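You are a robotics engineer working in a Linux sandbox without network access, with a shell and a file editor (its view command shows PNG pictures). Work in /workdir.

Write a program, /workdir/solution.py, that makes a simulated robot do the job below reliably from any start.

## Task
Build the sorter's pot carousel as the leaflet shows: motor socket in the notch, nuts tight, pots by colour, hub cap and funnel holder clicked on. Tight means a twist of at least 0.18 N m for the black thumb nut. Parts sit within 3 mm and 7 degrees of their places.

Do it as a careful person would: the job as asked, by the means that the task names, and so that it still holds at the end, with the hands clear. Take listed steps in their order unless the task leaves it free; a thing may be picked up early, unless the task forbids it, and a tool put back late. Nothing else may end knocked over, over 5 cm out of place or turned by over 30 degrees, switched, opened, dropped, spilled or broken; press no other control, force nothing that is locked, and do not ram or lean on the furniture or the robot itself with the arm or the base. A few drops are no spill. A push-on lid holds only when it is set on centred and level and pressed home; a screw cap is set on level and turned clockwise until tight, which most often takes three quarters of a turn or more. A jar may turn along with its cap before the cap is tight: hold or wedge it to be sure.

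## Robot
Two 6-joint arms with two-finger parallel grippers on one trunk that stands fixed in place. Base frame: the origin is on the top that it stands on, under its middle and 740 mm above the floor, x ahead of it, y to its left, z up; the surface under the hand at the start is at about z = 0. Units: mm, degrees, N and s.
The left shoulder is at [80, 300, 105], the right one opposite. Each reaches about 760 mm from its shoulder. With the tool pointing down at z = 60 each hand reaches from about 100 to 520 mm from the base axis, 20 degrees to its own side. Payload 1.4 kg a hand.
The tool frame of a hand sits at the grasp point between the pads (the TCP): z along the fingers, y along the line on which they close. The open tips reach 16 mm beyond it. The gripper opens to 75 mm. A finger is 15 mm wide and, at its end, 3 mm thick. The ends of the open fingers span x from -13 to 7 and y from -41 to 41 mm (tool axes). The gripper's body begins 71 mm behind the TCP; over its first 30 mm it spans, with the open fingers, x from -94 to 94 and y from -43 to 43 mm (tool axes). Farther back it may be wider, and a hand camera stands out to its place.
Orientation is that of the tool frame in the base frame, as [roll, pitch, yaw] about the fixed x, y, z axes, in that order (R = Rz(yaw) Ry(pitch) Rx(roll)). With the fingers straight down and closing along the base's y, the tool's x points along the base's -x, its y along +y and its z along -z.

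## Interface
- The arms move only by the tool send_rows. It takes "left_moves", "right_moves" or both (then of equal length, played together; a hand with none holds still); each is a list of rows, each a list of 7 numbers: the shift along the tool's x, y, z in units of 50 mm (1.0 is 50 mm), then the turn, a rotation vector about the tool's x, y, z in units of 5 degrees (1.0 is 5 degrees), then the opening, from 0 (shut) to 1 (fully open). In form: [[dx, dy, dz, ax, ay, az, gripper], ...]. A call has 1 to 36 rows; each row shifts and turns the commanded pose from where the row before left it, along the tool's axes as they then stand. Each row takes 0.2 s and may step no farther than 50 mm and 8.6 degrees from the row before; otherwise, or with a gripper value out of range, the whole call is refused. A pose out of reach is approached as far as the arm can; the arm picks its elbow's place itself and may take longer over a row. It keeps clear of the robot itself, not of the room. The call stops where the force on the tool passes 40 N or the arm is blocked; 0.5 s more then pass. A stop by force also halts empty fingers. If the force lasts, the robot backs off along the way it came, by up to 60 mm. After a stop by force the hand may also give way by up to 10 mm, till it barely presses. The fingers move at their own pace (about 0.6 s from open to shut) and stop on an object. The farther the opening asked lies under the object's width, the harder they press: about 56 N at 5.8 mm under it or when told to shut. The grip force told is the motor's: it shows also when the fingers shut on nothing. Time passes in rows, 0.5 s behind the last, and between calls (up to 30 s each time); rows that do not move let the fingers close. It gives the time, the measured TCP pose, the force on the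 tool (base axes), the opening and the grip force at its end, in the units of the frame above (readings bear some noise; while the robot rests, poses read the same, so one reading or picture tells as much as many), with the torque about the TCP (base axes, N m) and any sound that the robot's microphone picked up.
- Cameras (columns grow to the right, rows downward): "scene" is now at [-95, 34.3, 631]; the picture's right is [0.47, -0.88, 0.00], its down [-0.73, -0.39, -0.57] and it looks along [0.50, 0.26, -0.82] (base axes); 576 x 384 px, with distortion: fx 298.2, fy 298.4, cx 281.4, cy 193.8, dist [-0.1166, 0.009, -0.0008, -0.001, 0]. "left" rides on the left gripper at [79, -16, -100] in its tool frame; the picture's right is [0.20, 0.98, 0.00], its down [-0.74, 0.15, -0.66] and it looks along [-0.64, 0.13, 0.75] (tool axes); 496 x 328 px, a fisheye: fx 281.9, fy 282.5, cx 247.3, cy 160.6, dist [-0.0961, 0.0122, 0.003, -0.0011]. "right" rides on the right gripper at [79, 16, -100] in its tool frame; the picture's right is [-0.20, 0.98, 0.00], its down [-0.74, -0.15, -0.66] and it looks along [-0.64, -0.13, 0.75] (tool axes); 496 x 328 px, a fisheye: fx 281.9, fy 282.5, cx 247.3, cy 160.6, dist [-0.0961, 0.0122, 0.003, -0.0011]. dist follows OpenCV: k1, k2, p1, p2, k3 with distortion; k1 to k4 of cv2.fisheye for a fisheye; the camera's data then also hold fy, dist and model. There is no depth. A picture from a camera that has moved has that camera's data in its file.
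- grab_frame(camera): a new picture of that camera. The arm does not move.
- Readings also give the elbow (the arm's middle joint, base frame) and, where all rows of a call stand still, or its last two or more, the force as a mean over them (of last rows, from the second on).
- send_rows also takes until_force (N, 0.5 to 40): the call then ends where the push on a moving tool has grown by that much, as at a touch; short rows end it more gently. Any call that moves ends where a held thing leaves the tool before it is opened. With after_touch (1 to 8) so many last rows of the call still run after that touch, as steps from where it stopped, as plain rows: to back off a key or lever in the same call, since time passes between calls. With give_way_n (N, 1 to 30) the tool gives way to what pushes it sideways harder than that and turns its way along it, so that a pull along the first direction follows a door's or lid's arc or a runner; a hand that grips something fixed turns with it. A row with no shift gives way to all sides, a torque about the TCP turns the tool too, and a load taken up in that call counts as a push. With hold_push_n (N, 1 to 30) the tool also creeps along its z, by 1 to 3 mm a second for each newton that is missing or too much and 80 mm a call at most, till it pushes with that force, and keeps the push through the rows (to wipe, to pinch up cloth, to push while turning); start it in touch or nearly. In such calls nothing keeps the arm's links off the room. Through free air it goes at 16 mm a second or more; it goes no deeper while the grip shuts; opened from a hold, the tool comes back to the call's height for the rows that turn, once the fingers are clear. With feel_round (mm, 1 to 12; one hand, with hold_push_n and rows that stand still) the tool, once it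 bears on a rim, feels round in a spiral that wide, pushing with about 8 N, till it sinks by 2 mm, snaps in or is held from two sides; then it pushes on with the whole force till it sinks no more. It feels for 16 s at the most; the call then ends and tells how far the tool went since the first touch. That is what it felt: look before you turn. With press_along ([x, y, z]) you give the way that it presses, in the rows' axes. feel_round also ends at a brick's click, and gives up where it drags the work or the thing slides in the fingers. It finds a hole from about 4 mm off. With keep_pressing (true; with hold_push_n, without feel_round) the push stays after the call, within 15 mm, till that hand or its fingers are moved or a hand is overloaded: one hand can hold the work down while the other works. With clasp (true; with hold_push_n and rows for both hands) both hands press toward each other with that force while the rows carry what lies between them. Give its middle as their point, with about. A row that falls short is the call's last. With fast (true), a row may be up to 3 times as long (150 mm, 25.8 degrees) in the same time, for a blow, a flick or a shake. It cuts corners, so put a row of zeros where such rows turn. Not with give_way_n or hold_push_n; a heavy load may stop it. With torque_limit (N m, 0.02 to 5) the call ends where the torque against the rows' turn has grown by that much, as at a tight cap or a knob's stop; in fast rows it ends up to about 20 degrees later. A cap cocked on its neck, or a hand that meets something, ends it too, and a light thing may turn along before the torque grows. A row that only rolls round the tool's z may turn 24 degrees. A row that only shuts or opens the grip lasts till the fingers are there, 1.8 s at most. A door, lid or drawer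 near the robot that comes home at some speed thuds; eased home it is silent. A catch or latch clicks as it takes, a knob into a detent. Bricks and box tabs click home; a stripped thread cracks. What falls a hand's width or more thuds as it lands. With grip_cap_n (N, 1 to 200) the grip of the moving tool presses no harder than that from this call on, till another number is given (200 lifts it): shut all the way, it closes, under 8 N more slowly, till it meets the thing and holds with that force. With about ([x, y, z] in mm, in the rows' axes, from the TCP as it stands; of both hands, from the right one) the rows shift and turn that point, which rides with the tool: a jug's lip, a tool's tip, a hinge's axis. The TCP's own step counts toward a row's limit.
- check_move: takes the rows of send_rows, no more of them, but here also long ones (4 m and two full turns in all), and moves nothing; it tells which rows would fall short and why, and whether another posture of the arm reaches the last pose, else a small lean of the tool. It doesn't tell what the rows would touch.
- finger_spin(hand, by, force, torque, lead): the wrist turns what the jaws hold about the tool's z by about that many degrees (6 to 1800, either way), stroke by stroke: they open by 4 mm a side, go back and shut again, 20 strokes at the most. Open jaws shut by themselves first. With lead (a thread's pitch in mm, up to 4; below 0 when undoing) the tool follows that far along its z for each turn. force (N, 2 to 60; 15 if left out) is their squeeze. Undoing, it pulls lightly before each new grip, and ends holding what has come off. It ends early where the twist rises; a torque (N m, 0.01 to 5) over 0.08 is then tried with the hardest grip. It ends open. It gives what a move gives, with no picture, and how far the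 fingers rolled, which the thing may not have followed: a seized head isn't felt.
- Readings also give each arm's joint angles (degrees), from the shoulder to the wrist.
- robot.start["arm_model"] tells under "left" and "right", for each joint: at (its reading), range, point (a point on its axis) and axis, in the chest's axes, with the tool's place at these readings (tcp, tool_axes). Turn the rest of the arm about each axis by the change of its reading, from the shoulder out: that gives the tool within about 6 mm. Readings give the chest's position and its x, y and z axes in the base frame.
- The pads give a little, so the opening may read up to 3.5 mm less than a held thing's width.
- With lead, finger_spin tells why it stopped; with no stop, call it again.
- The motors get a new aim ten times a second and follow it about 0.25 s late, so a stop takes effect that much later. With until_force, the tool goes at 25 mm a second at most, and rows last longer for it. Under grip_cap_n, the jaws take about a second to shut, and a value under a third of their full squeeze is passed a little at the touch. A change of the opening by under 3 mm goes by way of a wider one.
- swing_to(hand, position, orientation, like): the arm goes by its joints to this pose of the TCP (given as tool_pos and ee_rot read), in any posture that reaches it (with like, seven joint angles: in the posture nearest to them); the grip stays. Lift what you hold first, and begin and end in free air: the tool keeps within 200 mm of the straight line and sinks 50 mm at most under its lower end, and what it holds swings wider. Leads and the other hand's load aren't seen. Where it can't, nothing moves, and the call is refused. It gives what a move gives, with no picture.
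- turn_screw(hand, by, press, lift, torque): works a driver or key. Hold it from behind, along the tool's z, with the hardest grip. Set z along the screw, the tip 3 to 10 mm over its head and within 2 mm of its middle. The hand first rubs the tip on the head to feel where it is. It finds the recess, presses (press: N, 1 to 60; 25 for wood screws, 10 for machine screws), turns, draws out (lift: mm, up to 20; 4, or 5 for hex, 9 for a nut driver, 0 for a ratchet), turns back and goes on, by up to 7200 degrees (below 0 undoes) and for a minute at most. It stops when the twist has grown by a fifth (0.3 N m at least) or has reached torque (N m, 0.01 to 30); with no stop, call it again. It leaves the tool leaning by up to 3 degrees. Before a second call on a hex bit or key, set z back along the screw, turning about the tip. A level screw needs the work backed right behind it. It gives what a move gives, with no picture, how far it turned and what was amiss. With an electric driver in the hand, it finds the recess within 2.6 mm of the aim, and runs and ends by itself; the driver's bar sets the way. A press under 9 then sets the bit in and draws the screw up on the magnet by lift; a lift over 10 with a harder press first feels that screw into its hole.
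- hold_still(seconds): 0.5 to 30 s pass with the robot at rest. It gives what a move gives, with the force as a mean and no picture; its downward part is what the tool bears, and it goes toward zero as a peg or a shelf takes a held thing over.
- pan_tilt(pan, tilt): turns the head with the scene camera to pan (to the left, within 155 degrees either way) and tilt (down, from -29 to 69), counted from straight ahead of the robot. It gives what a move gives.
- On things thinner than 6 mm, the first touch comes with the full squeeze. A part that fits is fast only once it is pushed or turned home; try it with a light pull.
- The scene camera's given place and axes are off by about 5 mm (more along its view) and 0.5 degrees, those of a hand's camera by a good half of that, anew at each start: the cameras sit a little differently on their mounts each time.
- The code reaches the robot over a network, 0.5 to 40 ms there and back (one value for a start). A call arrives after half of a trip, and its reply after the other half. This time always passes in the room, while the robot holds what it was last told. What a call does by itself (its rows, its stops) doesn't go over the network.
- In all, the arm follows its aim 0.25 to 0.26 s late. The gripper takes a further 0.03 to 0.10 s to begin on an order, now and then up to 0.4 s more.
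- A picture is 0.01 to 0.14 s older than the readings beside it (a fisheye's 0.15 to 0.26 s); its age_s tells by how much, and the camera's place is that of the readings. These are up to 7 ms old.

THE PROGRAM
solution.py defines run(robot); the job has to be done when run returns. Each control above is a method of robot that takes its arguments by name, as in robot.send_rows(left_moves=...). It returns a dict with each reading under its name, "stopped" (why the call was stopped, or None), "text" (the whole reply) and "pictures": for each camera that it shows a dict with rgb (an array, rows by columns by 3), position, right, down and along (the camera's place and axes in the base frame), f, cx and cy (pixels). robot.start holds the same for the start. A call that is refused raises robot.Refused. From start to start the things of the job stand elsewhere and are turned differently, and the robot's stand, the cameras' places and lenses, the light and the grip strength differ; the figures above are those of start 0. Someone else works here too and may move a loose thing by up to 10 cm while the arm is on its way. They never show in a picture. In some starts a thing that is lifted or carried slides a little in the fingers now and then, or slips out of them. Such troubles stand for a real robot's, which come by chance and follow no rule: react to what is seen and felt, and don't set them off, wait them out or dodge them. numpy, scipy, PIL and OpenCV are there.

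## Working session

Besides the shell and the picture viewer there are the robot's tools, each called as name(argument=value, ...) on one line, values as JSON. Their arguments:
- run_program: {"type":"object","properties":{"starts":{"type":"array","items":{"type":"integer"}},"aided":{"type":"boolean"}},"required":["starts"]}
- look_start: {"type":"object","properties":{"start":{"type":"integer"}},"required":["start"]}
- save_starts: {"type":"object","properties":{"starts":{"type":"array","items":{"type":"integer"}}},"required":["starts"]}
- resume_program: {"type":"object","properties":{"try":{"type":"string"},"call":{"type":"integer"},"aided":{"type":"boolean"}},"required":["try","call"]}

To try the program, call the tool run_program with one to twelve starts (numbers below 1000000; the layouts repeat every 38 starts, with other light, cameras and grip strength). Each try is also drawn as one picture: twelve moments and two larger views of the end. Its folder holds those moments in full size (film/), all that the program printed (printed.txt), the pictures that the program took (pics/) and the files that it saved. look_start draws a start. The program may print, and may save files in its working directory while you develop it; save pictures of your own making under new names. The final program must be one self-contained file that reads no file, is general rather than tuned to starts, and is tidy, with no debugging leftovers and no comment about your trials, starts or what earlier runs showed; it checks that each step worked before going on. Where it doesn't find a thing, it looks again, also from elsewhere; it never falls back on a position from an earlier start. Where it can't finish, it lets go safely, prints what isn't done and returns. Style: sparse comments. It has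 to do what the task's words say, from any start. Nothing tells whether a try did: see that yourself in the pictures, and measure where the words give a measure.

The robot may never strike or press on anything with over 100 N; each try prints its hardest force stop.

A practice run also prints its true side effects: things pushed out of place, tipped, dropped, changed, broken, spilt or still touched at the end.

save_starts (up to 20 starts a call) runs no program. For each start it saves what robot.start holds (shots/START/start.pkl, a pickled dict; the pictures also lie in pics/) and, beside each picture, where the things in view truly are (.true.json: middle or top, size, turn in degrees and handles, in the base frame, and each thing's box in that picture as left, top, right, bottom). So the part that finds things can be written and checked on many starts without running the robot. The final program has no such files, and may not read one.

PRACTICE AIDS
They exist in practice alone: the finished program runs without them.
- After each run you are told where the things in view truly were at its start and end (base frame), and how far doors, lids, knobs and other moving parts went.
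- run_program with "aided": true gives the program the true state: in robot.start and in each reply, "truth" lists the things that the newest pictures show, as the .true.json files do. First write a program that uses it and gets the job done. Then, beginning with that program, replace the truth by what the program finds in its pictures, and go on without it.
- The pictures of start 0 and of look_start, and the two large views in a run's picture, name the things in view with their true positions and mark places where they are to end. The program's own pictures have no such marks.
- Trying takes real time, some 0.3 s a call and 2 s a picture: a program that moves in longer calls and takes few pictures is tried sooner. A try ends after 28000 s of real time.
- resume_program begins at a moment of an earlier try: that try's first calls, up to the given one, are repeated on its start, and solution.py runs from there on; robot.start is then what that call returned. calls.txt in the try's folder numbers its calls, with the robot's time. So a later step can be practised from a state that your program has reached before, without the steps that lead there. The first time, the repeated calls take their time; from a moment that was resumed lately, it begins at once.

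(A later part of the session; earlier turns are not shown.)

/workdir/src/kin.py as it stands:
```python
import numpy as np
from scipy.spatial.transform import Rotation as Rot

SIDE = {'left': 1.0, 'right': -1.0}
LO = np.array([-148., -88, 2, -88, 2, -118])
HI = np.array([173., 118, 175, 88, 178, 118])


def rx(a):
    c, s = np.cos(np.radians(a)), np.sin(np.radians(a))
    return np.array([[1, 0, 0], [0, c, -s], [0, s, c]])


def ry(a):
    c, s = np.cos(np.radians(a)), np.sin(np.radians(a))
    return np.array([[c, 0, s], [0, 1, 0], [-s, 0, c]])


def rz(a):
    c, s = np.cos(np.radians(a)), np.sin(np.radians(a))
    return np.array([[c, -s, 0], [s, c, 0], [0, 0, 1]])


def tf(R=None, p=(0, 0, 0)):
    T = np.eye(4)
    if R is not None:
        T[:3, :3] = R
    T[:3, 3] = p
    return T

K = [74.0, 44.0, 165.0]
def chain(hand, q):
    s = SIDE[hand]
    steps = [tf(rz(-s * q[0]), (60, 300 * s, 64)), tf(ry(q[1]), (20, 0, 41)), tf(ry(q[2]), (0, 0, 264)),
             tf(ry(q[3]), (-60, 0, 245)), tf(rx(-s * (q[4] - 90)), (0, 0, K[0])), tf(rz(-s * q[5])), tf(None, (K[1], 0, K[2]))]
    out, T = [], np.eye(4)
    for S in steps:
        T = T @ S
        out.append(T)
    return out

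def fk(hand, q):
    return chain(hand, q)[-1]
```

View /workdir/view/a.png

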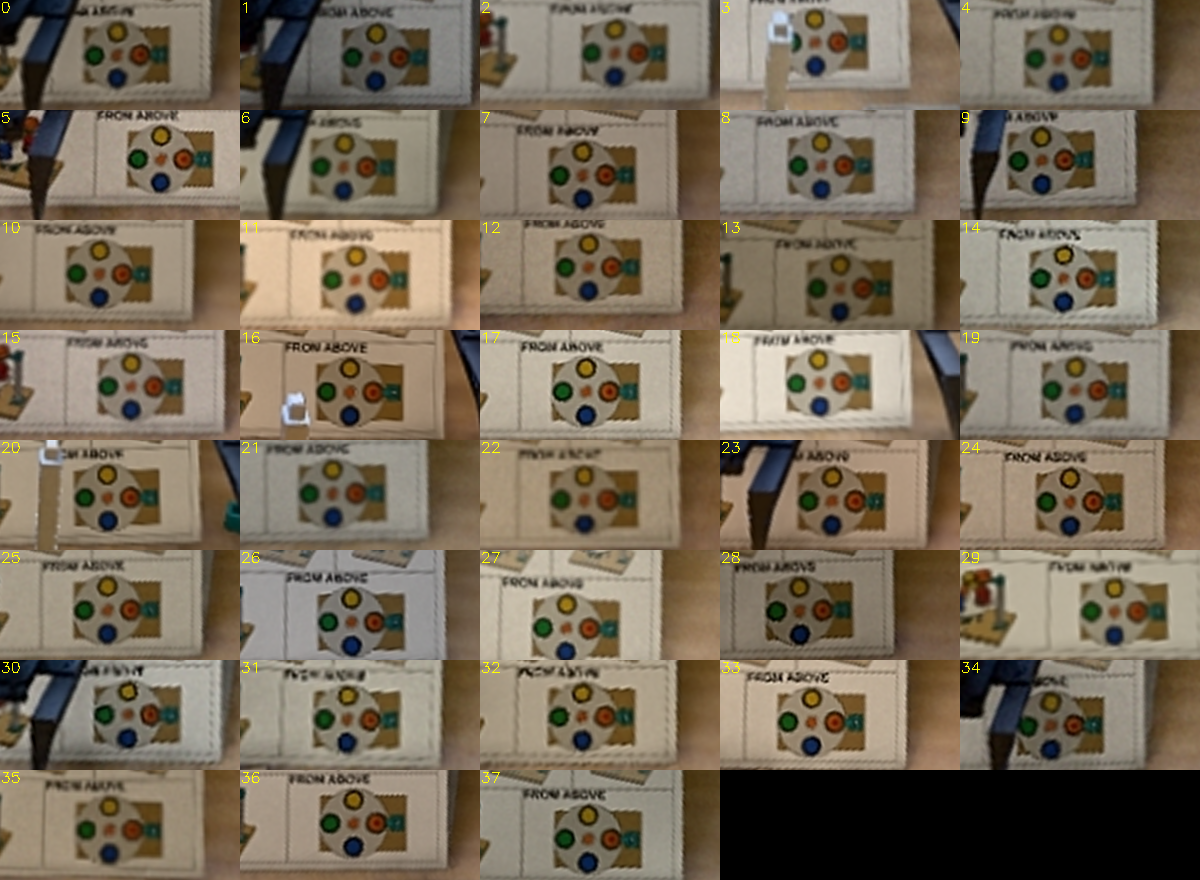

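```bash
cd /workdir && python3 - <<'E'
s=open('src/kin.py').read()
s=s[:s.index('K = [74')]
s+='''
def inv(T):
    return tf(T[:3, :3].T, -T[:3, :3].T @ T[:3, 3])


def unit(v):
    v = np.asarray(v, float)
    return v / (np.linalg.norm(v) + 1e-12)


def wrap(a, period=360.0):
    return (a + period / 2) % period - period / 2


def rotvec(R):
    return Rot.from_matrix(R[:3, :3]).as_rotvec(degrees=True)


def turn(v):
    return Rot.from_rotvec(v, degrees=True).as_matrix()


def chain(hand, q):
    s = SIDE[hand]
    steps = [tf(rz(-s * q[0]), (60, 300 * s, 64)), tf(ry(q[1]), (20, 0, 41)), tf(ry(q[2]), (0, 0, 264)),
             tf(ry(q[3]), (-60, 0, 245)), tf(rx(-s * (q[4] - 90)), (0, 0, 75.3)), tf(rz(-s * q[5])),
             tf(None, (44, 0, 165))]
    out, T = [], np.eye(4)
    for S in steps:
        T = T @ S
        out.append(T)
    return out


def fk(hand, q):
    return chain(hand, q)[-1]


def ik(hand, T, margin=0.0):
    s, R = SIDE[hand], T[:3, :3]
    w = T[:3, 3] - R @ (44, 0, 165) - (60, 300 * s, 105)
    az = np.degrees(np.arctan2(w[1], w[0]))
    M = rz(-az) @ R
    pitch = np.degrees(np.arctan2(M[0, 2], M[2, 2]))
    b = np.radians(pitch)
    u, v = np.hypot(w[0], w[1]) - 20 - 75.3 * np.sin(b), w[2] - 75.3 * np.cos(b)
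    fore = np.hypot(60, 245)
    c = (u * u + v * v - 264 ** 2 - fore ** 2) / (2 * 264 * fore)
    if abs(c) > 1:
        return None
    e = np.arccos(c)
    q2 = np.degrees(np.arctan2(u, v) - np.arctan2(fore * np.sin(e), 264 + fore * c))
    q3 = np.degrees(e + np.arctan2(60, 245))
    q = np.array([-s * az, q2, q3, wrap(pitch - q2 - q3), 90 + s * np.degrees(np.arcsin(np.clip(M[1, 2], -1, 1))),
                  -s * np.degrees(np.arctan2(M[1, 0], M[1, 1]))])
    return q if np.all(q >= LO + margin) and np.all(q <= HI - margin) else None
'''
open('src/kin.py','w').write(s)
E
cat > tools/ws.py <<'E'
import sys; sys.path.insert(0,'src')
from kin import *
np.set_printoptions(precision=2,suppress=True,linewidth=160)
rng=np.random.default_rng(0)
for h in SIDE:
  for i in range(3):
    q=rng.uniform([-60,0,30,-60,40,-100],[60,60,120,80,140,100]);print(q,ik(h,fk(h,q))-q)
D=np.diag([-1.,1,-1])
print('min lean (deg, forward) needed vs radius from J1 axis; roll 0 / roll 90')
for roll in (0,90):
  print('roll',roll); print('   z  '+' '.join(f'{r:4d}' for r in range(80,641,40)))
  for z in (10,40,70,100,130,160,190,220,250,280):
    row=[]
    for r in range(80,641,40):
        ok=[l for l in range(-30,91,2) if ik('left',tf(ry(-l)@D@rz(roll),(60+r,300,z)),2) is not None]
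        row.append(f'{min(ok):4d}' if ok else '   -')
    print(f'{z:4d}  '+' '.join(row))
E
python3 tools/ws.py
```

```text
[ 16.44  16.19  33.69 -57.69 121.33  82.55] [ 0.  0. -0.  0.  0.  0.]
[ 12.8   43.77  78.93  70.91 121.59 -99.45] [-0.  0. -0.  0.  0.  0.]
[ 42.89   2.02  95.67 -35.41 126.32   8.29] [ 0.  0.  0. -0.  0.  0.]
[-24.03  25.36  32.55 -42.6  107.06  29.44] [-0. -0.  0.  0. -0.  0.]
[ 13.85  23.02 119.75  77.32 108.55  30.09] [0. 0. 0. 0. 0. 0.]
[ 22.61  23.34  42.16  41.01  92.54 -37.95] [-0.  0. -0.  0. -0.  0.]
min lean (deg, forward) needed vs radius from J1 axis; roll 0 / roll 90
roll 0
   z    80  120  160  200  240  280  320  360  400  440  480  520  560  600  640
  10   -30  -30  -30  -30  -30  -30  -24  -18  -12   -4    4   12   22   30   40
  40   -30  -30  -30  -30  -30  -26  -20  -14   -8   -2    6   16   24   32   42
  70   -30  -30  -30  -30  -26  -20  -16  -10   -4    2   10   18   26   36   44
 100   -24  -26  -24  -22  -18  -14  -10   -4    0    6   12   20   30   38   46
 130     2  -10  -12  -12  -10   -8   -4    0    4   10   16   24   32   42   50
 160    20    6    0   -2   -2    0    2    6   10   14   20   28   36   44   52
 190    32   18   10    6    6    6    8   12   14   20   26   32   40   48   56
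 220    40   28   20   16   14   14   14   16   20   24   30   38   44   52   60
 250     -   36   28   24   20   20   20   22   26   30   36   42   50   56   64
 280     -   42   36   30   28   26   28   28   32   36   40   48   54   60   68
roll 90
   z    80  120  160  200  240  280  320  360  400  440  480  520  560  600  640
  10   -30  -30  -30  -30  -30  -30  -28  -22  -16  -10   -4    2   12   22   30
  40   -30  -30  -30  -30  -30  -28  -22  -18  -12   -8   -2    6   14   24   32
  70   -30  -30  -30  -28  -24  -22  -18  -14   -8   -4    2    8   16   26   34
 100    -2  -16  -18  -18  -18  -14  -12   -8   -4    0    6   12   20   28   38
 130     -    0   -6  -10  -10   -8   -6   -4    0    4   10   16   22   32   40
 160     -   14    4    0   -2   -2    0    2    6    8   14   18   26   34   44
 190     -    -   14    8    6    6    6    8   10   14   18   24   30   38   46
 220     -    -   24   16   14   12   12   12   16   18   22   28   34   42   50
 250     -    -   32   24   20   18   18   18   20   22   26   32   40   46   54
 280     -    -   40   30   26   24   24   24   26   28   32   38   44   52   58
```

```bash
cd /workdir && cat > src/x_dev.py <<'E'

import cv2, pickle, time
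np.set_printoptions(precision=2, suppress=True, linewidth=170)
DOWN = np.diag([-1., 1, -1])
def camT(h):
    s=SIDE[h]; a=unit([-0.64,0.13*s,0.755]); r=unit([0.203*s,0.98,0]); r=unit(r-a*(r@a))
    return tf(np.c_[r,np.cross(a,r),a],(78.7,-16.2*s,-100.7))
def spheres(h,q):
    C=chain(h,q);T=C[-1];s=SIDE[h]
    L=[(-3,y,10,10) for y in (-40,0,40)]+[(-15,y,-20,18) for y in (-42,0,42)]+[(-30,y,-50,26) for y in (-45,0,45)]
    L+=[(x,y,-95,34) for x in (-70,-20) for y in (-30,30)]+[(79,-16*s,-105,30),(30,0,-120,30),(-44,0,-150,45),(-44,0,-210,50)]
    L=np.array(L,float);P=L[:,:3]@T[:3,:3].T+T[:3,3]
    E=np.array([C[2][:3,3]+(C[3][:3,3]-C[2][:3,3])*t for t in (0,.25,.5,.75,1)]+[C[1][:3,3]+(C[2][:3,3]-C[1][:3,3])*t for t in (.4,.7)])
    return np.vstack([P,E]),np.r_[L[:,3],[45]*7]
def clear(h,q,obs):
    P,r=spheres(h,q);d=(P[:,2]-r).min()
    for T,hs in obs:
        Q=np.abs((P-T[:3,3])@T[:3,:3])-hs
        d=min(d,(np.linalg.norm(np.maximum(Q,0),axis=1)-r).min())
    return d
def free(h,a,b,obs,m):
    n=int(np.abs(b-a).max()/2)+2
    return all(clear(h,a+(b-a)*t,obs)>m for t in np.linspace(0,1,n)[1:])
def plan(h,a,b,obs,m,rng):
    m=min(m,clear(h,a,obs)-3,clear(h,b,obs)-1)
    if free(h,a,b,obs,m): return [b]
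    for k in range(200):
        up=np.array([0,-rng.uniform(0,25),-rng.uniform(0,25),-rng.uniform(-10,20),0,0])
        c,d=np.clip(a+up,LO+3,HI-3),np.clip(b+up,LO+3,HI-3)
        if free(h,a,c,obs,m) and free(h,d,b,obs,m) and free(h,c,d,obs,m): return [c,d,b]
class Dev:
    def __init__(s,robot):
        s.robot=robot;s.r=robot.start;s.log=[];s.moves=[]
        s.qc={h:s.q(h) for h in SIDE};s.g={h:1. for h in SIDE}
        for h in SIDE: s.swing(h,s.q(h)+[0,-6,-10,3,0,0])
    def q(s,h): return np.delete(s.r[h+'_joint angles'],2)
    def swing(s,h,q):
        T=fk(h,q)
        s.r=s.robot.swing_to(hand=h,position=T[:3,3].tolist(),orientation=Rot.from_matrix(T[:3,:3]).as_euler('xyz',degrees=True).tolist(),like=np.insert(q,2,0).tolist())
        s.qc[h]=q;s.rec(h,'swing')
    def rec(s,h,k):
        s.moves.append((k,h,s.qc[h].copy(),s.q(h),{a:b for a,b in s.r.items() if a not in('pictures','text')}))
        if s.r['stopped']: print('STOP',s.r['stopped'])
    def path(s,h,qs,hold=0,**kw):
        rows=[];a=s.qc[h];T=fk(h,a)
        for b in qs:
            n=1
            while True:
                Ts=[T]+[fk(h,a+(b-a)*(i+1)/n) for i in range(n)]
                D=[inv(x)@y for x,y in zip(Ts,Ts[1:])]
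                if all(np.linalg.norm(d[:3,3])<40 and np.linalg.norm(rotvec(d))<8 for d in D): break
                n+=1
            rows+=[[*(d[:3,3]/50).tolist(),*(rotvec(d)/5).tolist(),s.g[h]] for d in D];a=b;T=Ts[-1]
        rows+=[[0,0,0,0,0,0,s.g[h]]]*hold
        for i in range(0,len(rows),36): s.r=s.robot.send_rows(**{h+'_moves':rows[i:i+36]},**kw)
        s.qc[h]=a;s.rec(h,'rows')
    def shot(s,c,tag=''):
        r=s.robot.grab_frame(camera=c)
        s.log.append(dict(cam=c,tag=tag,pic=r['pictures'][c],truth=r.get('truth'),r={a:b for a,b in s.r.items() if a not in('pictures','text')},qc=dict(s.qc)))
    def save(s,name): pickle.dump(dict(log=s.log,moves=s.moves),open(name,'wb'))
def obstacles(truth):
    obs=[]
    for t in truth:
        if 'size' not in t: continue
        T=tf(rz(t['yaw']),t['centre']);hs=np.array(t['size'])/2
        if t['name']=='carousel base':
            obs+=[(T@tf(None,(0,0,-65)),np.array([110,70,30])),(T@tf(None,(85,0,0)),np.array([20,20,94]))]
        elif 'leaflet' not in t['name']: obs.append((T,hs))
    obs.append((tf(ry(27),(590,200,130)),np.array([6,600,150])))
    obs.append((tf(None,(-60,0,300)),np.array([50,45,400])))
    return obs
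def views(h,tgt,n,obs,rng,dist=(120,170),elev=(20,90)):
    c=[]
    for k in range(6000):
        az,el=rng.uniform(-180,180),rng.uniform(*elev)
        d=rz(az)@ry(el)@np.array([1.,0,0])
        x=unit(np.cross([0,0,1],d));R=np.c_[x,np.cross(d,x),d]@rz(rng.uniform(-180,180))@rx(-15)
        q=ik(h,tf(R,np.array(tgt)-d*rng.uniform(*dist))@inv(camT(h)),5)
        if q is not None and abs(q[0])<110 and clear(h,q,obs)>20: c.append((d,q))
        if len(c)>80: break
    if not c: return []
    out=[max(c,key=lambda e:-e[0][2])]
    while len(out)<min(n,len(c)): out.append(max(c,key=lambda e:min(np.linalg.norm(e[0]-o[0]) for o in out)))
    return [o[1] for o in out]
E
cat > src/x2.py <<'E'
def run(robot):
    D=Dev(robot);rng=np.random.default_rng(0)
    tr=robot.start['truth'];print(type(tr),str(tr)[:300])
    obs=obstacles(tr);N={t['name']:t for t in tr}
    B=tf(rz(N['carousel base']['yaw']),N['carousel base']['centre'])
    c=lambda n:N[n]['centre']
    jobs={'left':[('cradle',(B@[-25,0,-65,1])[:3],8,(130,190)),('base',(B@[0,0,-70,1])[:3],3,(260,330)),('post',(B@[85,0,85,1])[:3],4,(110,150)),('motor',c('stepper motor'),7,(130,170)),('cap',c('hub cap'),3,(110,150)),('table',c('turntable'),6,(140,220)),('pot',c('blue sorting pot'),4,(120,160))],
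          'right':[('plate',c('motor plate'),6,(130,170)),('holder',c('funnel holder'),5,(120,160)),('funnel',c('feed funnel'),4,(120,160)),('nut',c('black thumb nut'),4,(110,150)),('motor',c('stepper motor'),3,(130,170))]}
    for h in jobs:
        home=D.qc[h].copy()
        for tag,t,n,dist in jobs[h]:
            vs=views(h,t,n,obs,rng,dist);print(tag,len(vs))
            while vs:
                q=vs.pop(int(np.argmin([np.abs(v-D.qc[h]).max() for v in vs])))
                p=plan(h,D.qc[h],q,obs,18,rng)
                if p is None: print('noplan');continue
                D.path(h,p,hold=1);print(tag,q,D.q(h)-q)
                if np.abs(D.q(h)-q).max()>5: D.swing(h,q)
                D.shot(h,tag)
        D.path(h,plan(h,D.qc[h],np.array([-70.,0,70,70,90,0]),obs,18,rng))
    D.shot('scene')
    D.save('d7.pkl')
E
cat src/kin.py src/x_dev.py src/x2.py > solution.py
```

```text
(no output)
```

run_program(starts=[7], aided=true)

```text
start 7: the program crashed; ended at 9 s after 6 calls; force stops 0; side effects: none; picture: runs/005_start7/film.png
truly, at the start (base frame, mm): carousel base middle [312.0, 158.0, 94.0], turned -90.0 degrees; stepper motor middle [144.0, 36.0, 49.0], turned 174.0 degrees; motor plate middle [342.0, -98.0, 15.0], turned -90.0 degrees; turntable middle [388.0, 475.0, 15.0], turned -90.0 degrees; red sorting pot middle [257.0, 365.0, 22.0], turned 3.0 degrees; yellow sorting pot middle [358.0, 333.0, 22.0], turned -90.0 degrees; green sorting pot middle [26.0, 481.0, 18.0], turned 131.0 degrees; blue sorting pot middle [159.0, 332.0, 18.0], turned 53.0 degrees; feed funnel middle [463.0, -152.0, 24.0], turned 58.0 degrees; black thumb nut middle [242.0, -93.0, 11.0], turned 48.0 degrees; black thumb nut middle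 [327.0, -232.0, 11.0], turned -171.0 degrees; hub cap middle [419.0, 221.0, 8.0], turned -50.0 degrees; funnel holder middle [450.0, -80.0, 14.0], turned -60.0 degrees; teal club t-shirt middle [331.0, -442.0, 39.0], its own corners (two of the hem, then the upper outer ends) [[412.0, -447.0, 6.0], [336.0, -465.0, 5.0], [315.0, -344.0, 5.0], [392.0, -515.0, 7.0]], the middle of its top edge [239.0, -389.0, 6.0], 17% lying open; shirt basket middle [340.0, -432.0, 40.0], turned 180.0 degrees; grey pot tray middle [350.0, 433.0, 5.0], turned -90.0 degrees
truly, at the end (base frame, mm): carousel base middle [312.0, 158.0, 94.0], turned -90.0 degrees; stepper motor middle [144.0, 36.0, 49.0], turned 174.0 degrees; motor plate middle [342.0, -98.0, 15.0], turned -90.0 degrees; turntable middle [388.0, 475.0, 15.0], turned -90.0 degrees; red sorting pot middle [257.0, 365.0, 22.0], turned 3.0 degrees; yellow sorting pot middle [358.0, 333.0, 22.0], turned -90.0 degrees; green sorting pot middle [26.0, 481.0, 18.0], turned 131.0 degrees; blue sorting pot middle [159.0, 332.0, 18.0], turned 53.0 degrees; feed funnel middle [463.0, -152.0, 24.0], turned 58.0 degrees; black thumb nut middle [242.0, -93.0, 11.0], turned 48.0 degrees; black thumb nut middle [327.0, -232.0, 11.0], turned -171.0 degrees; hub cap middle [419.0, 221.0, 8.0], turned -50.0 degrees; funnel holder middle [450.0, -80.0, 14.0], turned -60.0 degrees; teal club t-shirt middle [331.0, -442.0, 39.0], its own corners (two of the hem, then the upper outer ends) [[412.0, -447.0, 6.0], [336.0, -465.0, 5.0], [315.0, -344.0, 5.0], [392.0, -515.0, 7.0]], the middle of its top edge [239.0, -389.0, 6.0], 17% lying open; shirt basket middle [340.0, -432.0, 40.0], turned 180.0 degrees; white motor tray middle [350.0,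 -133.0, 20.0], turned -90.0 degrees
<class 'list'> [{'name': 'carousel base', 'centre': [312.0, 158.0, 94.0], 'size': [220.0, 140.0, 187.0], 'yaw': -90.0, 'tilt': 0, 'foot_top_z': [0.0, 187.0]}, {'name': 'stepper motor', 'centre': [144.0, 36.0, 49.0], 'size': [42.0, 49.0, 97.0], 'yaw': 174.0, 'tilt': 0, 'foot_top_z': [0.0, 97.0]}, {'name': 'motor pl
cradle 0
base 3
base [  3.8   -5.86 102.54  81.93  66.9  -65.56] [-0.1   0.46 -0.54  0.27  0.7   0.96]
base [ 89.65 -18.14 140.34  63.44 143.67  18.37] [-17.75   2.84  -8.34   4.66 -16.37 -17.27]
Traceback (most recent call last):
  File "solution.py", line 188, in run
    if np.abs(D.q(h)-q).max()>5: D.swing(h,q)
                                 ~~~~~~~^^^^^
  File "solution.py", line 125, in swing
    s.r=s.robot.swing_to(hand=h,position=T[:3,3].tolist(),orientation=Rot.from_matrix(T[:3,:3]).as_euler('xyz',degrees=True).tolist(),like=np.insert(q,2,0).tolist())
        ~~~~~~~~~~~~~~~~^^^^^^^^^^^^^^^^^^^^^^^^^^^^^^^^^^^^^^^^^^^^^^^^^^^^^^^^^^^^^^^^^^^^^^^^^^^^^^^^^^^^^^^^^^^^^^^^^^^^^^^^^^^^^^^^^^^^^^^^^^^^^^^^^^^^^^^^^^^^^
Refused: it found no way there; nothing moved
```

```bash
cd /workdir; ls runs; ls runs/*7/ . | head -40
```

```text
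002_start1
004_start0
005_start7
.:
pics
runs
shots
solution.py
src
start0
tools
view

runs/005_start7/:
calls.txt
film
film.png
pics
printed.txt
solution.py
```

```bash
cd /workdir && python3 - <<'E'
s=open('src/x_dev.py').read()
s=s.replace("obs.append((tf(None,(-60,0,300)),np.array([50,45,400])))","obs.append((tf(None,(-40,0,300)),np.array([90,70,400])))")
s=s.replace("@rx(-15)","@rx(-rng.uniform(10,22))")
s=s.replace("if q is not None and abs(q[0])<110 and clear(h,q,obs)>20","if q is not None and abs(q[0])<100 and clear(h,q,obs)>14")
s=s.replace("(T@tf(None,(0,0,-65)),np.array([110,70,30])),","(T@tf(None,(0,0,-84)),np.array([110,70,10])),(T@tf(None,(-25,0,-65)),np.array([60,25,30])),")
open('src/x_dev.py','w').write(s)
s=open('src/x2.py').read()
s=s.replace("if np.abs(D.q(h)-q).max()>5: D.swing(h,q)","if np.abs(D.q(h)-q).max()>5: print(D.r['text'][:200],D.r['text'][-500:]);D.swing(h,D.q(h)+[0,-3,-3,0,0,0])")
s=s.replace("8,(130,190)","8,(130,210)")
open('src/x2.py','w').write(s)
E
cat src/kin.py src/x_dev.py src/x2.py > solution.py
```

```text
(no output)
```

run_program(starts=[7], aided=true)

```text
start 7: the program ran to its end; ended at 191 s after 97 calls; force stops 0; side effects: none; picture: runs/006_start7/film.png
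truly, at the start (base frame, mm): carousel base middle [312.0, 158.0, 94.0], turned -90.0 degrees; stepper motor middle [144.0, 36.0, 49.0], turned 174.0 degrees; motor plate middle [342.0, -98.0, 15.0], turned -90.0 degrees; turntable middle [388.0, 475.0, 15.0], turned -90.0 degrees; red sorting pot middle [257.0, 365.0, 22.0], turned 3.0 degrees; yellow sorting pot middle [358.0, 333.0, 22.0], turned -90.0 degrees; green sorting pot middle [26.0, 481.0, 18.0], turned 131.0 degrees; blue sorting pot middle [159.0, 332.0, 18.0], turned 53.0 degrees; feed funnel middle [463.0, -152.0, 24.0], turned 58.0 degrees; black thumb nut middle [242.0, -93.0, 11.0], turned 48.0 degrees; black thumb nut middle [327.0, -232.0, 11.0], turned -171.0 degrees; hub cap middle [419.0, 221.0, 8.0], turned -50.0 degrees; funnel holder middle [450.0, -80.0, 14.0], turned -60.0 degrees; teal club t-shirt middle [331.0, -442.0, 39.0], its own corners (two of the hem, then the upper outer ends) [[412.0, -447.0, 6.0], [336.0, -465.0, 5.0], [315.0, -344.0, 5.0], [392.0, -515.0, 7.0]], the middle of its top edge [239.0, -389.0, 6.0], 17% lying open; shirt basket middle [340.0, -432.0, 40.0], turned 180.0 degrees; grey pot tray middle [350.0, 433.0, 5.0], turned -90.0 degrees
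truly, at the end (base frame, mm): carousel base middle [312.0, 158.0, 94.0], turned -90.0 degrees; stepper motor middle [144.0, 36.0, 49.0], turned 174.0 degrees; motor plate middle [342.0, -98.0, 15.0], turned -90.0 degrees; turntable middle [388.0, 475.0, 15.0], turned -90.0 degrees; red sorting pot middle [257.0, 365.0, 22.0], turned 3.0 degrees; yellow sorting pot middle [358.0, 333.0, 22.0], turned -90.0 degrees; green sorting pot middle [26.0, 481.0, 18.0], turned 131.0 degrees; blue sorting pot middle [159.0, 332.0, 18.0], turned 53.0 degrees; feed funnel middle [463.0, -152.0, 24.0], turned 58.0 degrees; black thumb nut middle [242.0, -93.0, 11.0], turned 48.0 degrees; black thumb nut middle [327.0, -232.0, 11.0], turned -171.0 degrees; hub cap middle [419.0, 221.0, 8.0], turned -50.0 degrees; funnel holder middle [450.0, -80.0, 14.0], turned -60.0 degrees; blue plug middle [207.0, 634.0, 7.0], turned -180.0 degrees; yellow plug middle [155.0, 632.0, 7.0], turned 180.0 degrees; green plug middle [260.0, 632.0, 7.0], turned 180.0 degrees
, -0.05, -0.01]
right_opening: 75.0
right_finger_force: 0.1
right_joint angles: [0.5, 20.5, 0.0, 63.2, 85.6, 89.5, 0.7]
right_elbow: [172.1, -299.0, 352.1]
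left joints allow a turn about the tool's z of: [50.0, 0.0]
chest position: [0.1, 0.0, 105.1]
chest axes: [[1.0, 0.0, 0.0], [0.0, 1.0, 0.0], [0.0, 0.0, 1.0]]
head pan, tilt: [26.8, 53.2]
pot [  6.15 -41.02 143.22  80.68 118.96  94.55] [19.25 -4.98 -6.42  1.62  7.44 -2.75]
time: 109.0
left_tool_pos: [182.2, 311.8, 112.8]
left_ee_rot: [-170.2, 35.8, -108.2]
left_wrist_force: [-1.0, -3.0, 3.7]
left_ft_torque: [0.08, -0.02, 0.01]
left_opening: 75.0
left_finger_force: 0.1
l  9.0 mm and 4.0 degrees)
right_tool_pos: [410.6, -295.1, 194.5]
right_ee_rot: [179.4, 10.6, 179.7]
right_wrist_force: [-0.4, -0.9, -0.9]
right_ft_torque: [-0.03, -0.04, 0.0]
right_opening: 75.0
right_finger_force: 0.0
right_joint angles: [0.5, 20.5, 0.0, 63.2, 85.6, 89.5, 0.7]
right_elbow: [172.1, -299.0, 352.1]
left joints allow a turn about the tool's z of: [60.0, 0.0]
chest position: [0.1, 0.0, 105.1]
chest axes: [[1.0, 0.0, 0.0], [0.0, 1.0, 0.0], [0.0, 0.0, 1.0]]
head pan, tilt: [26.8, 53.2]
plate 6
plate [ 29.24   2.77 115.8   41.45  96.05  55.78] [-0.44  0.73 -0.5   0.35 -0.65 -0.58]
plate [ 51.    13.55 109.56  55.54 136.68  91.52] [ 0.4  -0.65 -0.06  0.06  0.62 -0.02]
plate [ 14.34   2.83 123.4   44.48  70.93 101.11] [-0.04 -0.53 -0.4   0.62  0.37 -0.51]
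plate [ 35.32  -6.23 133.94   9.44  89.86  -4.36] [-0.42 -0.47 -0.14  0.26 -0.26 -0.24]
plate [ 42.48   3.25 118.39  45.18  84.47 -97.9 ] [ 0.12 -0.45  0.31 -0.68  0.53 -0.5 ]
plate [  13.92    5.03  119.03   49.71   39.68 -105.9 ] [-0.02 -0.33 -0.53 -0.51  0.32 -0.3 ]
holder 5
holder [  15.72   30.03   85.66   58.93   43.02 -103.55] [-0.42 -0.83  0.94 -0.63 -0.52 -0.65]
holder [ 36.15  43.35  58.79  80.33  85.52 -97.69] [-0.05 -1.15  0.31 -0.23  0.18 -0.31]
holder [ 22.43   9.04 119.18  12.57  61.15 -59.98] [-0.03 -0.64 -0.58  0.43  0.25 -0.62]
holder [32.6  31.39 78.94 47.42 97.78 -2.3 ] [-0.4  -0.89 -0.34 -0.82 -0.38 -0.6 ]
holder [ 34.81  33.15  76.9   63.26 118.8   83.67] [-0.21 -0.95  0.3  -0.46  0.   -0.47]
funnel 0
nut 4
nut [ 18.49  15.71 104.33  71.64 115.85  84.01] [ 0.01 -0.61 -0.53 -0.44  0.35 -0.41]
nut [ 40.27  11.45 116.63  55.93 141.52  54.74] [-0.47  0.65 -0.13 -0.33 -0.72  0.06]
nut [ 19.73  39.11  78.24  82.02  93.82 -14.92] [ 0.17 -0.71 -0.24 -0.32  0.38  0.02]
nut [  16.36   21.3    97.2    79.92   73.45 -100.31] [ 0.14 -0.4  -0.6   0.38  0.45 -0.09]
motor 0
```

```bash
cd /workdir; ls runs/006*7/ ; cat runs/006*/printed.txt | cut -c1-150 | tail -n +2
```

```text
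calls.txt
d7.pkl
film
film.png
pics
printed.txt
solution.py
cradle 8
cradle [ 1.36 19.95 94.51 80.89 68.12 42.02] [-0.36  0.05 -0.61  0.51  0.68 -0.62]
cradle [  7.18 -41.01 143.65  43.98  81.8   69.89] [-0.78  0.41 -0.75  0.62 -0.6  -0.79]
cradle [ 42.46 -45.26 148.7   34.72 113.47  23.95] [ 0.44  0.16 -0.5   0.78  0.23  0.85]
cradle [ 48.46 -17.95 131.99  55.67 130.16 104.16] [ 0.24 -0.45 -0.49 -0.17 -0.66  0.34]
cradle [ 24.26 -54.95 155.6   35.18  81.5  -73.2 ] [ 10.54  -5.55 -17.4   15.02  21.6   80.2 ]
time: 18.8
left_tool_pos: [223.8, 225.8, 165.4]
left_ee_rot: [175.9, 53.1, 156.5]
left_wrist_force: [-1.9, -1.6, 1.9]
left_ft_torque: [0.03, 0.08, 0.04]
left_opening: 75.0
left_finger_force: 0.0
left_ 3.0 mm and 7.0 degrees)
right_tool_pos: [410.1, -295.2, 191.6]
right_ee_rot: [179.4, 10.2, 179.7]
right_wrist_force: [-1.6, -1.1, -1.2]
right_ft_torque: [0.0, -0.04, 0.01]
right_opening: 75.0
right_finger_force: 0.1
right_joint angles: [0.4, 20.6, 0.0, 63.7, 85.5, 89.5, 0.7]
right_elbow: [173.0, -298.9, 351.8]
left joints allow a turn about the tool's z of: [0.0, -130.0]
chest position: [0.1, 0.0, 105.1]
chest axes: [[1.0, 0.0, 0.0], [0.0, 1.0, 0.0], [0.0, 0.0, 1.0]]
head pan, tilt: [26.8, 53.2]
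cradle [  0.25  13.61 100.83  77.88  50.36 -76.52] [ 0.15 -0.81  0.97 -0.78  0.74  0.42]
cradle [  26.14   -6.23  114.29   67.28   86.81 -102.65] [-0.14 -0.37 -0.09 -0.68 -0.51  0.45]
cradle [ 68.76 -34.86 156.54  33.46 131.21 -79.18] [ 0.34  0.06 -0.84  0.94 -0.71  1.48]
base 3
base [ 40.09 -67.1  148.35  57.78  98.94 -22.83] [ 4.01  4.4   1.85 -3.88  4.66 -8.37]
time: 34.6
left_tool_pos: [204.4, 245.3, 93.0]
left_ee_rot: [147.7, 26.0, 101.8]
left_wrist_force: [0.0, 1.0, -3.8]
left_ft_torque: [0.01, -0.13, -0.01]
left_opening: 75.0
left_finger_force: 0.0
left_ .0 mm and 5.0 degrees)
right_tool_pos: [410.2, -295.2, 192.4]
right_ee_rot: [179.4, 10.3, 179.7]
right_wrist_force: [-0.5, -0.1, -1.8]
right_ft_torque: [-0.03, -0.04, -0.01]
right_opening: 75.0
right_finger_force: 0.1
right_joint angles: [0.4, 20.6, 0.0, 63.6, 85.5, 89.5, 0.7]
right_elbow: [173.0, -298.9, 351.8]
left joints allow a turn about the tool's z of: [30.0, 0.0]
chest position: [0.1, 0.0, 105.1]
chest axes: [[1.0, 0.0, 0.0], [0.0, 1.0, 0.0], [0.0, 0.0, 1.0]]
head pan, tilt: [26.8, 53.2]
base [   9.63  -19.21  107.48   79.32   72.88 -100.98] [ 0.27 -0.29  0.72 -0.62  0.32  0.68]
base [  2.42 -12.23 106.31  78.7   69.51  99.02] [ 0.28 -0.37  0.59  0.    0.39 -0.62]
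post 4
post [ 34.34 -24.31 122.51  48.33 100.67 111.04] [-0.24  0.51 -0.61  0.57 -0.47 -0.44]
post [ 54.4  -11.9  100.78  52.56 123.16  32.43] [-0.1  -0.3  -0.38 -0.76 -0.26  0.47]
post [ 46.48 -17.72 109.3   39.31  90.38 -23.92] [ 0.32  0.52 -0.5   0.59  0.22  0.52]
post [  25.75    1.1    86.52   81.57   45.17 -101.49] [-0.25 -0.3  -0.42  0.13 -0.37 -0.11]
motor 0
cap 3
cap [  1.1   35.46  81.13  70.99  46.07 -78.03] [ 0.   -0.46 -0.23  0.31 -0.27 -0.57]
cap [ 7.17 40.1  69.13 70.93 81.86 -1.21] [-0.27 -0.9  -0.33 -0.43 -0.36 -0.29]
cap [ 23.37  38.5   76.58  79.67 132.49  82.07] [ 0.03 -0.4  -0.58 -0.07 -0.69  0.03]
table 6
table [ -6.64  31.89  78.43  82.15 128.58  93.47] [ 0.14  0.91 -0.03 -0.65  0.52 -0.57]
table [-47.89  35.24  76.93  77.06  68.48  54.92] [-0.01 -0.64 -0.33  0.34  0.52  0.18]
table [ -5.    18.81  93.46  61.36 123.37   0.81] [-0.1  -0.21 -0.16 -0.66 -0.37  0.39]
table [-30.38 -17.07 139.33  17.21  83.12 -24.84] [ 0.18  0.57 -0.43  0.59  0.18  0.24]
table [-19.71  -2.4  118.75  38.12  92.46 -60.34] [-0.49 -0.5   0.75 -0.42 -0.66  0.44]
table [-40.15  26.85  82.04  73.9   57.01 -81.96] [ 0.15 -0.95  1.16 -0.8   0.69  0.36]
pot 4
pot [ -13.03  -22.97  135.08   82.03   74.65 -103.44] [-0.77  0.27 -0.28 -0.23 -0.45  0.04]
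pot [-38.74 -55.1  147.47  66.47  71.34 -32.37] [ 24.34  30.8  -11.97  15.13   2.86 -67.83]
time: 99.4
left_tool_pos: [172.1, 325.1, 71.5]
left_ee_rot: [-169.7, 17.5, 97.6]
left_wrist_force: [3.5, -1.4, 0.9]
left_ft_torque: [0.06, 0.0, 0.05]
left_opening: 75.0
left_finger_force: 0.1
left_joi y 2.0 mm and 3.0 degrees)
right_tool_pos: [410.6, -295.1, 194.4]
right_ee_rot: [179.4, 10.6, 179.7]
right_wrist_force: [0.4, 1.1, -0.5]
right_ft_torque: [0.02, -0.01, 0.0]
right_opening: 75.0
right_finger_force: 0.1
right_joint angles: [0.5, 20.5, 0.0, 63.3, 85.6, 89.5, 0.7]
right_elbow: [172.1, -299.0, 352.1]
left joints allow a turn about the tool's z of: [0.0, -200.0]
chest position: [0.1, 0.0, 105.1]
chest axes: [[1.0, 0.0, 0.0], [0.0, 1.0, 0.0], [0.0, 0.0, 1.0]]
head pan, tilt: [26.8, 53.2]
pot [ 30.63 -37.14 144.27  82.75 129.09  89.61] [ 0.67 -7.56 -6.37 -0.35 -0.79  0.79]
time: 107.3
left_tool_pos: [181.3, 306.4, 108.1]
left_ee_rot: [-174.0, 38.1, -117.3]
left_wrist_force: [0.9, 3.5, -0.5]
left_ft_torque: [-0.05, 0.0, -0.09]
left_opening: 75.0
left_finger_force: 0.0
le  22.0 mm and 7.0 degrees)
right_tool_pos: [410.6, -295.1, 194.5]
right_ee_rot: [179.4, 10.6, 179.7]
right_wrist_force: [0.6, -0.2, -1.2]
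right_ft_torque: [0.0, -0.05, -0.01]
right_opening: 75.0
right_finger_force: 0.1
right_joint angles: [0.5, 20.5, 0.0, 63.2, 85.6, 89.5, 0.7]
right_elbow: [172.1, -299.0, 352.1]
left joints allow a turn about the tool's z of: [50.0, 0.0]
chest position: [0.1, 0.0, 105.1]
chest axes: [[1.0, 0.0, 0.0], [0.0, 1.0, 0.0], [0.0, 0.0, 1.0]]
head pan, tilt: [26.8, 53.2]
pot [  6.15 -41.02 143.22  80.68 118.96  94.55] [19.25 -4.98 -6.42  1.62  7.44 -2.75]
time: 109.0
left_tool_pos: [182.2, 311.8, 112.8]
left_ee_rot: [-170.2, 35.8, -108.2]
left_wrist_force: [-1.0, -3.0, 3.7]
left_ft_torque: [0.08, -0.02, 0.01]
left_opening: 75.0
left_finger_force: 0.1
l  9.0 mm and 4.0 degrees)
right_tool_pos: [410.6, -295.1, 194.5]
right_ee_rot: [179.4, 10.6, 179.7]
right_wrist_force: [-0.4, -0.9, -0.9]
right_ft_torque: [-0.03, -0.04, 0.0]
right_opening: 75.0
right_finger_force: 0.0
right_joint angles: [0.5, 20.5, 0.0, 63.2, 85.6, 89.5, 0.7]
right_elbow: [172.1, -299.0, 352.1]
left joints allow a turn about the tool's z of: [60.0, 0.0]
chest position: [0.1, 0.0, 105.1]
chest axes: [[1.0, 0.0, 0.0], [0.0, 1.0, 0.0], [0.0, 0.0, 1.0]]
head pan, tilt: [26.8, 53.2]
plate 6
plate [ 29.24   2.77 115.8   41.45  96.05  55.78] [-0.44  0.73 -0.5   0.35 -0.65 -0.58]
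plate [ 51.    13.55 109.56  55.54 136.68  91.52] [ 0.4  -0.65 -0.06  0.06  0.62 -0.02]
plate [ 14.34   2.83 123.4   44.48  70.93 101.11] [-0.04 -0.53 -0.4   0.62  0.37 -0.51]
plate [ 35.32  -6.23 133.94   9.44  89.86  -4.36] [-0.42 -0.47 -0.14  0.26 -0.26 -0.24]
plate [ 42.48   3.25 118.39  45.18  84.47 -97.9 ] [ 0.12 -0.45  0.31 -0.68  0.53 -0.5 ]
plate [  13.92    5.03  119.03   49.71   39.68 -105.9 ] [-0.02 -0.33 -0.53 -0.51  0.32 -0.3 ]
holder 5
holder [  15.72   30.03   85.66   58.93   43.02 -103.55] [-0.42 -0.83  0.94 -0.63 -0.52 -0.65]
holder [ 36.15  43.35  58.79  80.33  85.52 -97.69] [-0.05 -1.15  0.31 -0.23  0.18 -0.31]
holder [ 22.43   9.04 119.18  12.57  61.15 -59.98] [-0.03 -0.64 -0.58  0.43  0.25 -0.62]
holder [32.6  31.39 78.94 47.42 97.78 -2.3 ] [-0.4  -0.89 -0.34 -0.82 -0.38 -0.6 ]
holder [ 34.81  33.15  76.9   63.26 118.8   83.67] [-0.21 -0.95  0.3  -0.46  0.   -0.47]
funnel 0
nut 4
nut [ 18.49  15.71 104.33  71.64 115.85  84.01] [ 0.01 -0.61 -0.53 -0.44  0.35 -0.41]
nut [ 40.27  11.45 116.63  55.93 141.52  54.74] [-0.47  0.65 -0.13 -0.33 -0.72  0.06]
nut [ 19.73  39.11  78.24  82.02  93.82 -14.92] [ 0.17 -0.71 -0.24 -0.32  0.38  0.02]
nut [  16.36   21.3    97.2    79.92   73.45 -100.31] [ 0.14 -0.4  -0.6   0.38  0.45 -0.09]
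motor 0
```

```bash
cd /workdir && cat > tools/showlog.py <<'E'
import sys,pickle,cv2,numpy as np
# showlog.py pkl out cols scale idx...
L=pickle.load(open(sys.argv[1],'rb'))['log'];cols=int(sys.argv[3]);sc=float(sys.argv[4])
sel=sys.argv[5:]
idx=[i for i,e in enumerate(L) if str(i) in sel or e['tag'] in sel]
ims=[]
for i in idx:
    im=L[i]['pic']['rgb'][...,::-1].astype(np.float32)/255
    im=(np.clip(im/np.percentile(im,99.5),0,1)**0.8*255).astype(np.uint8)
    im=cv2.resize(im,None,fx=sc,fy=sc,interpolation=cv2.INTER_CUBIC);cv2.putText(im,f"{i} {L[i]['tag']}",(4,14),0,.5,(0,255,255));ims.append(im)
H=max(i.shape[0] for i in ims);W=max(i.shape[1] for i in ims)
M=np.zeros(((len(ims)+cols-1)//cols*H,cols*W,3),np.uint8)
for k,i in enumerate(ims): M[k//cols*H:k//cols*H+i.shape[0],k%cols*W:k%cols*W+i.shape[1]]=i
cv2.imwrite(sys.argv[2],M)
E
python3 tools/showlog.py runs/006_start7/d7.pkl view/a.png 3 1.3 cradle base post; python3 tools/showlog.py runs/006_start7/d7.pkl view/b.png 4 1 cap table pot plate holder nut
```

```text
(no output)
```

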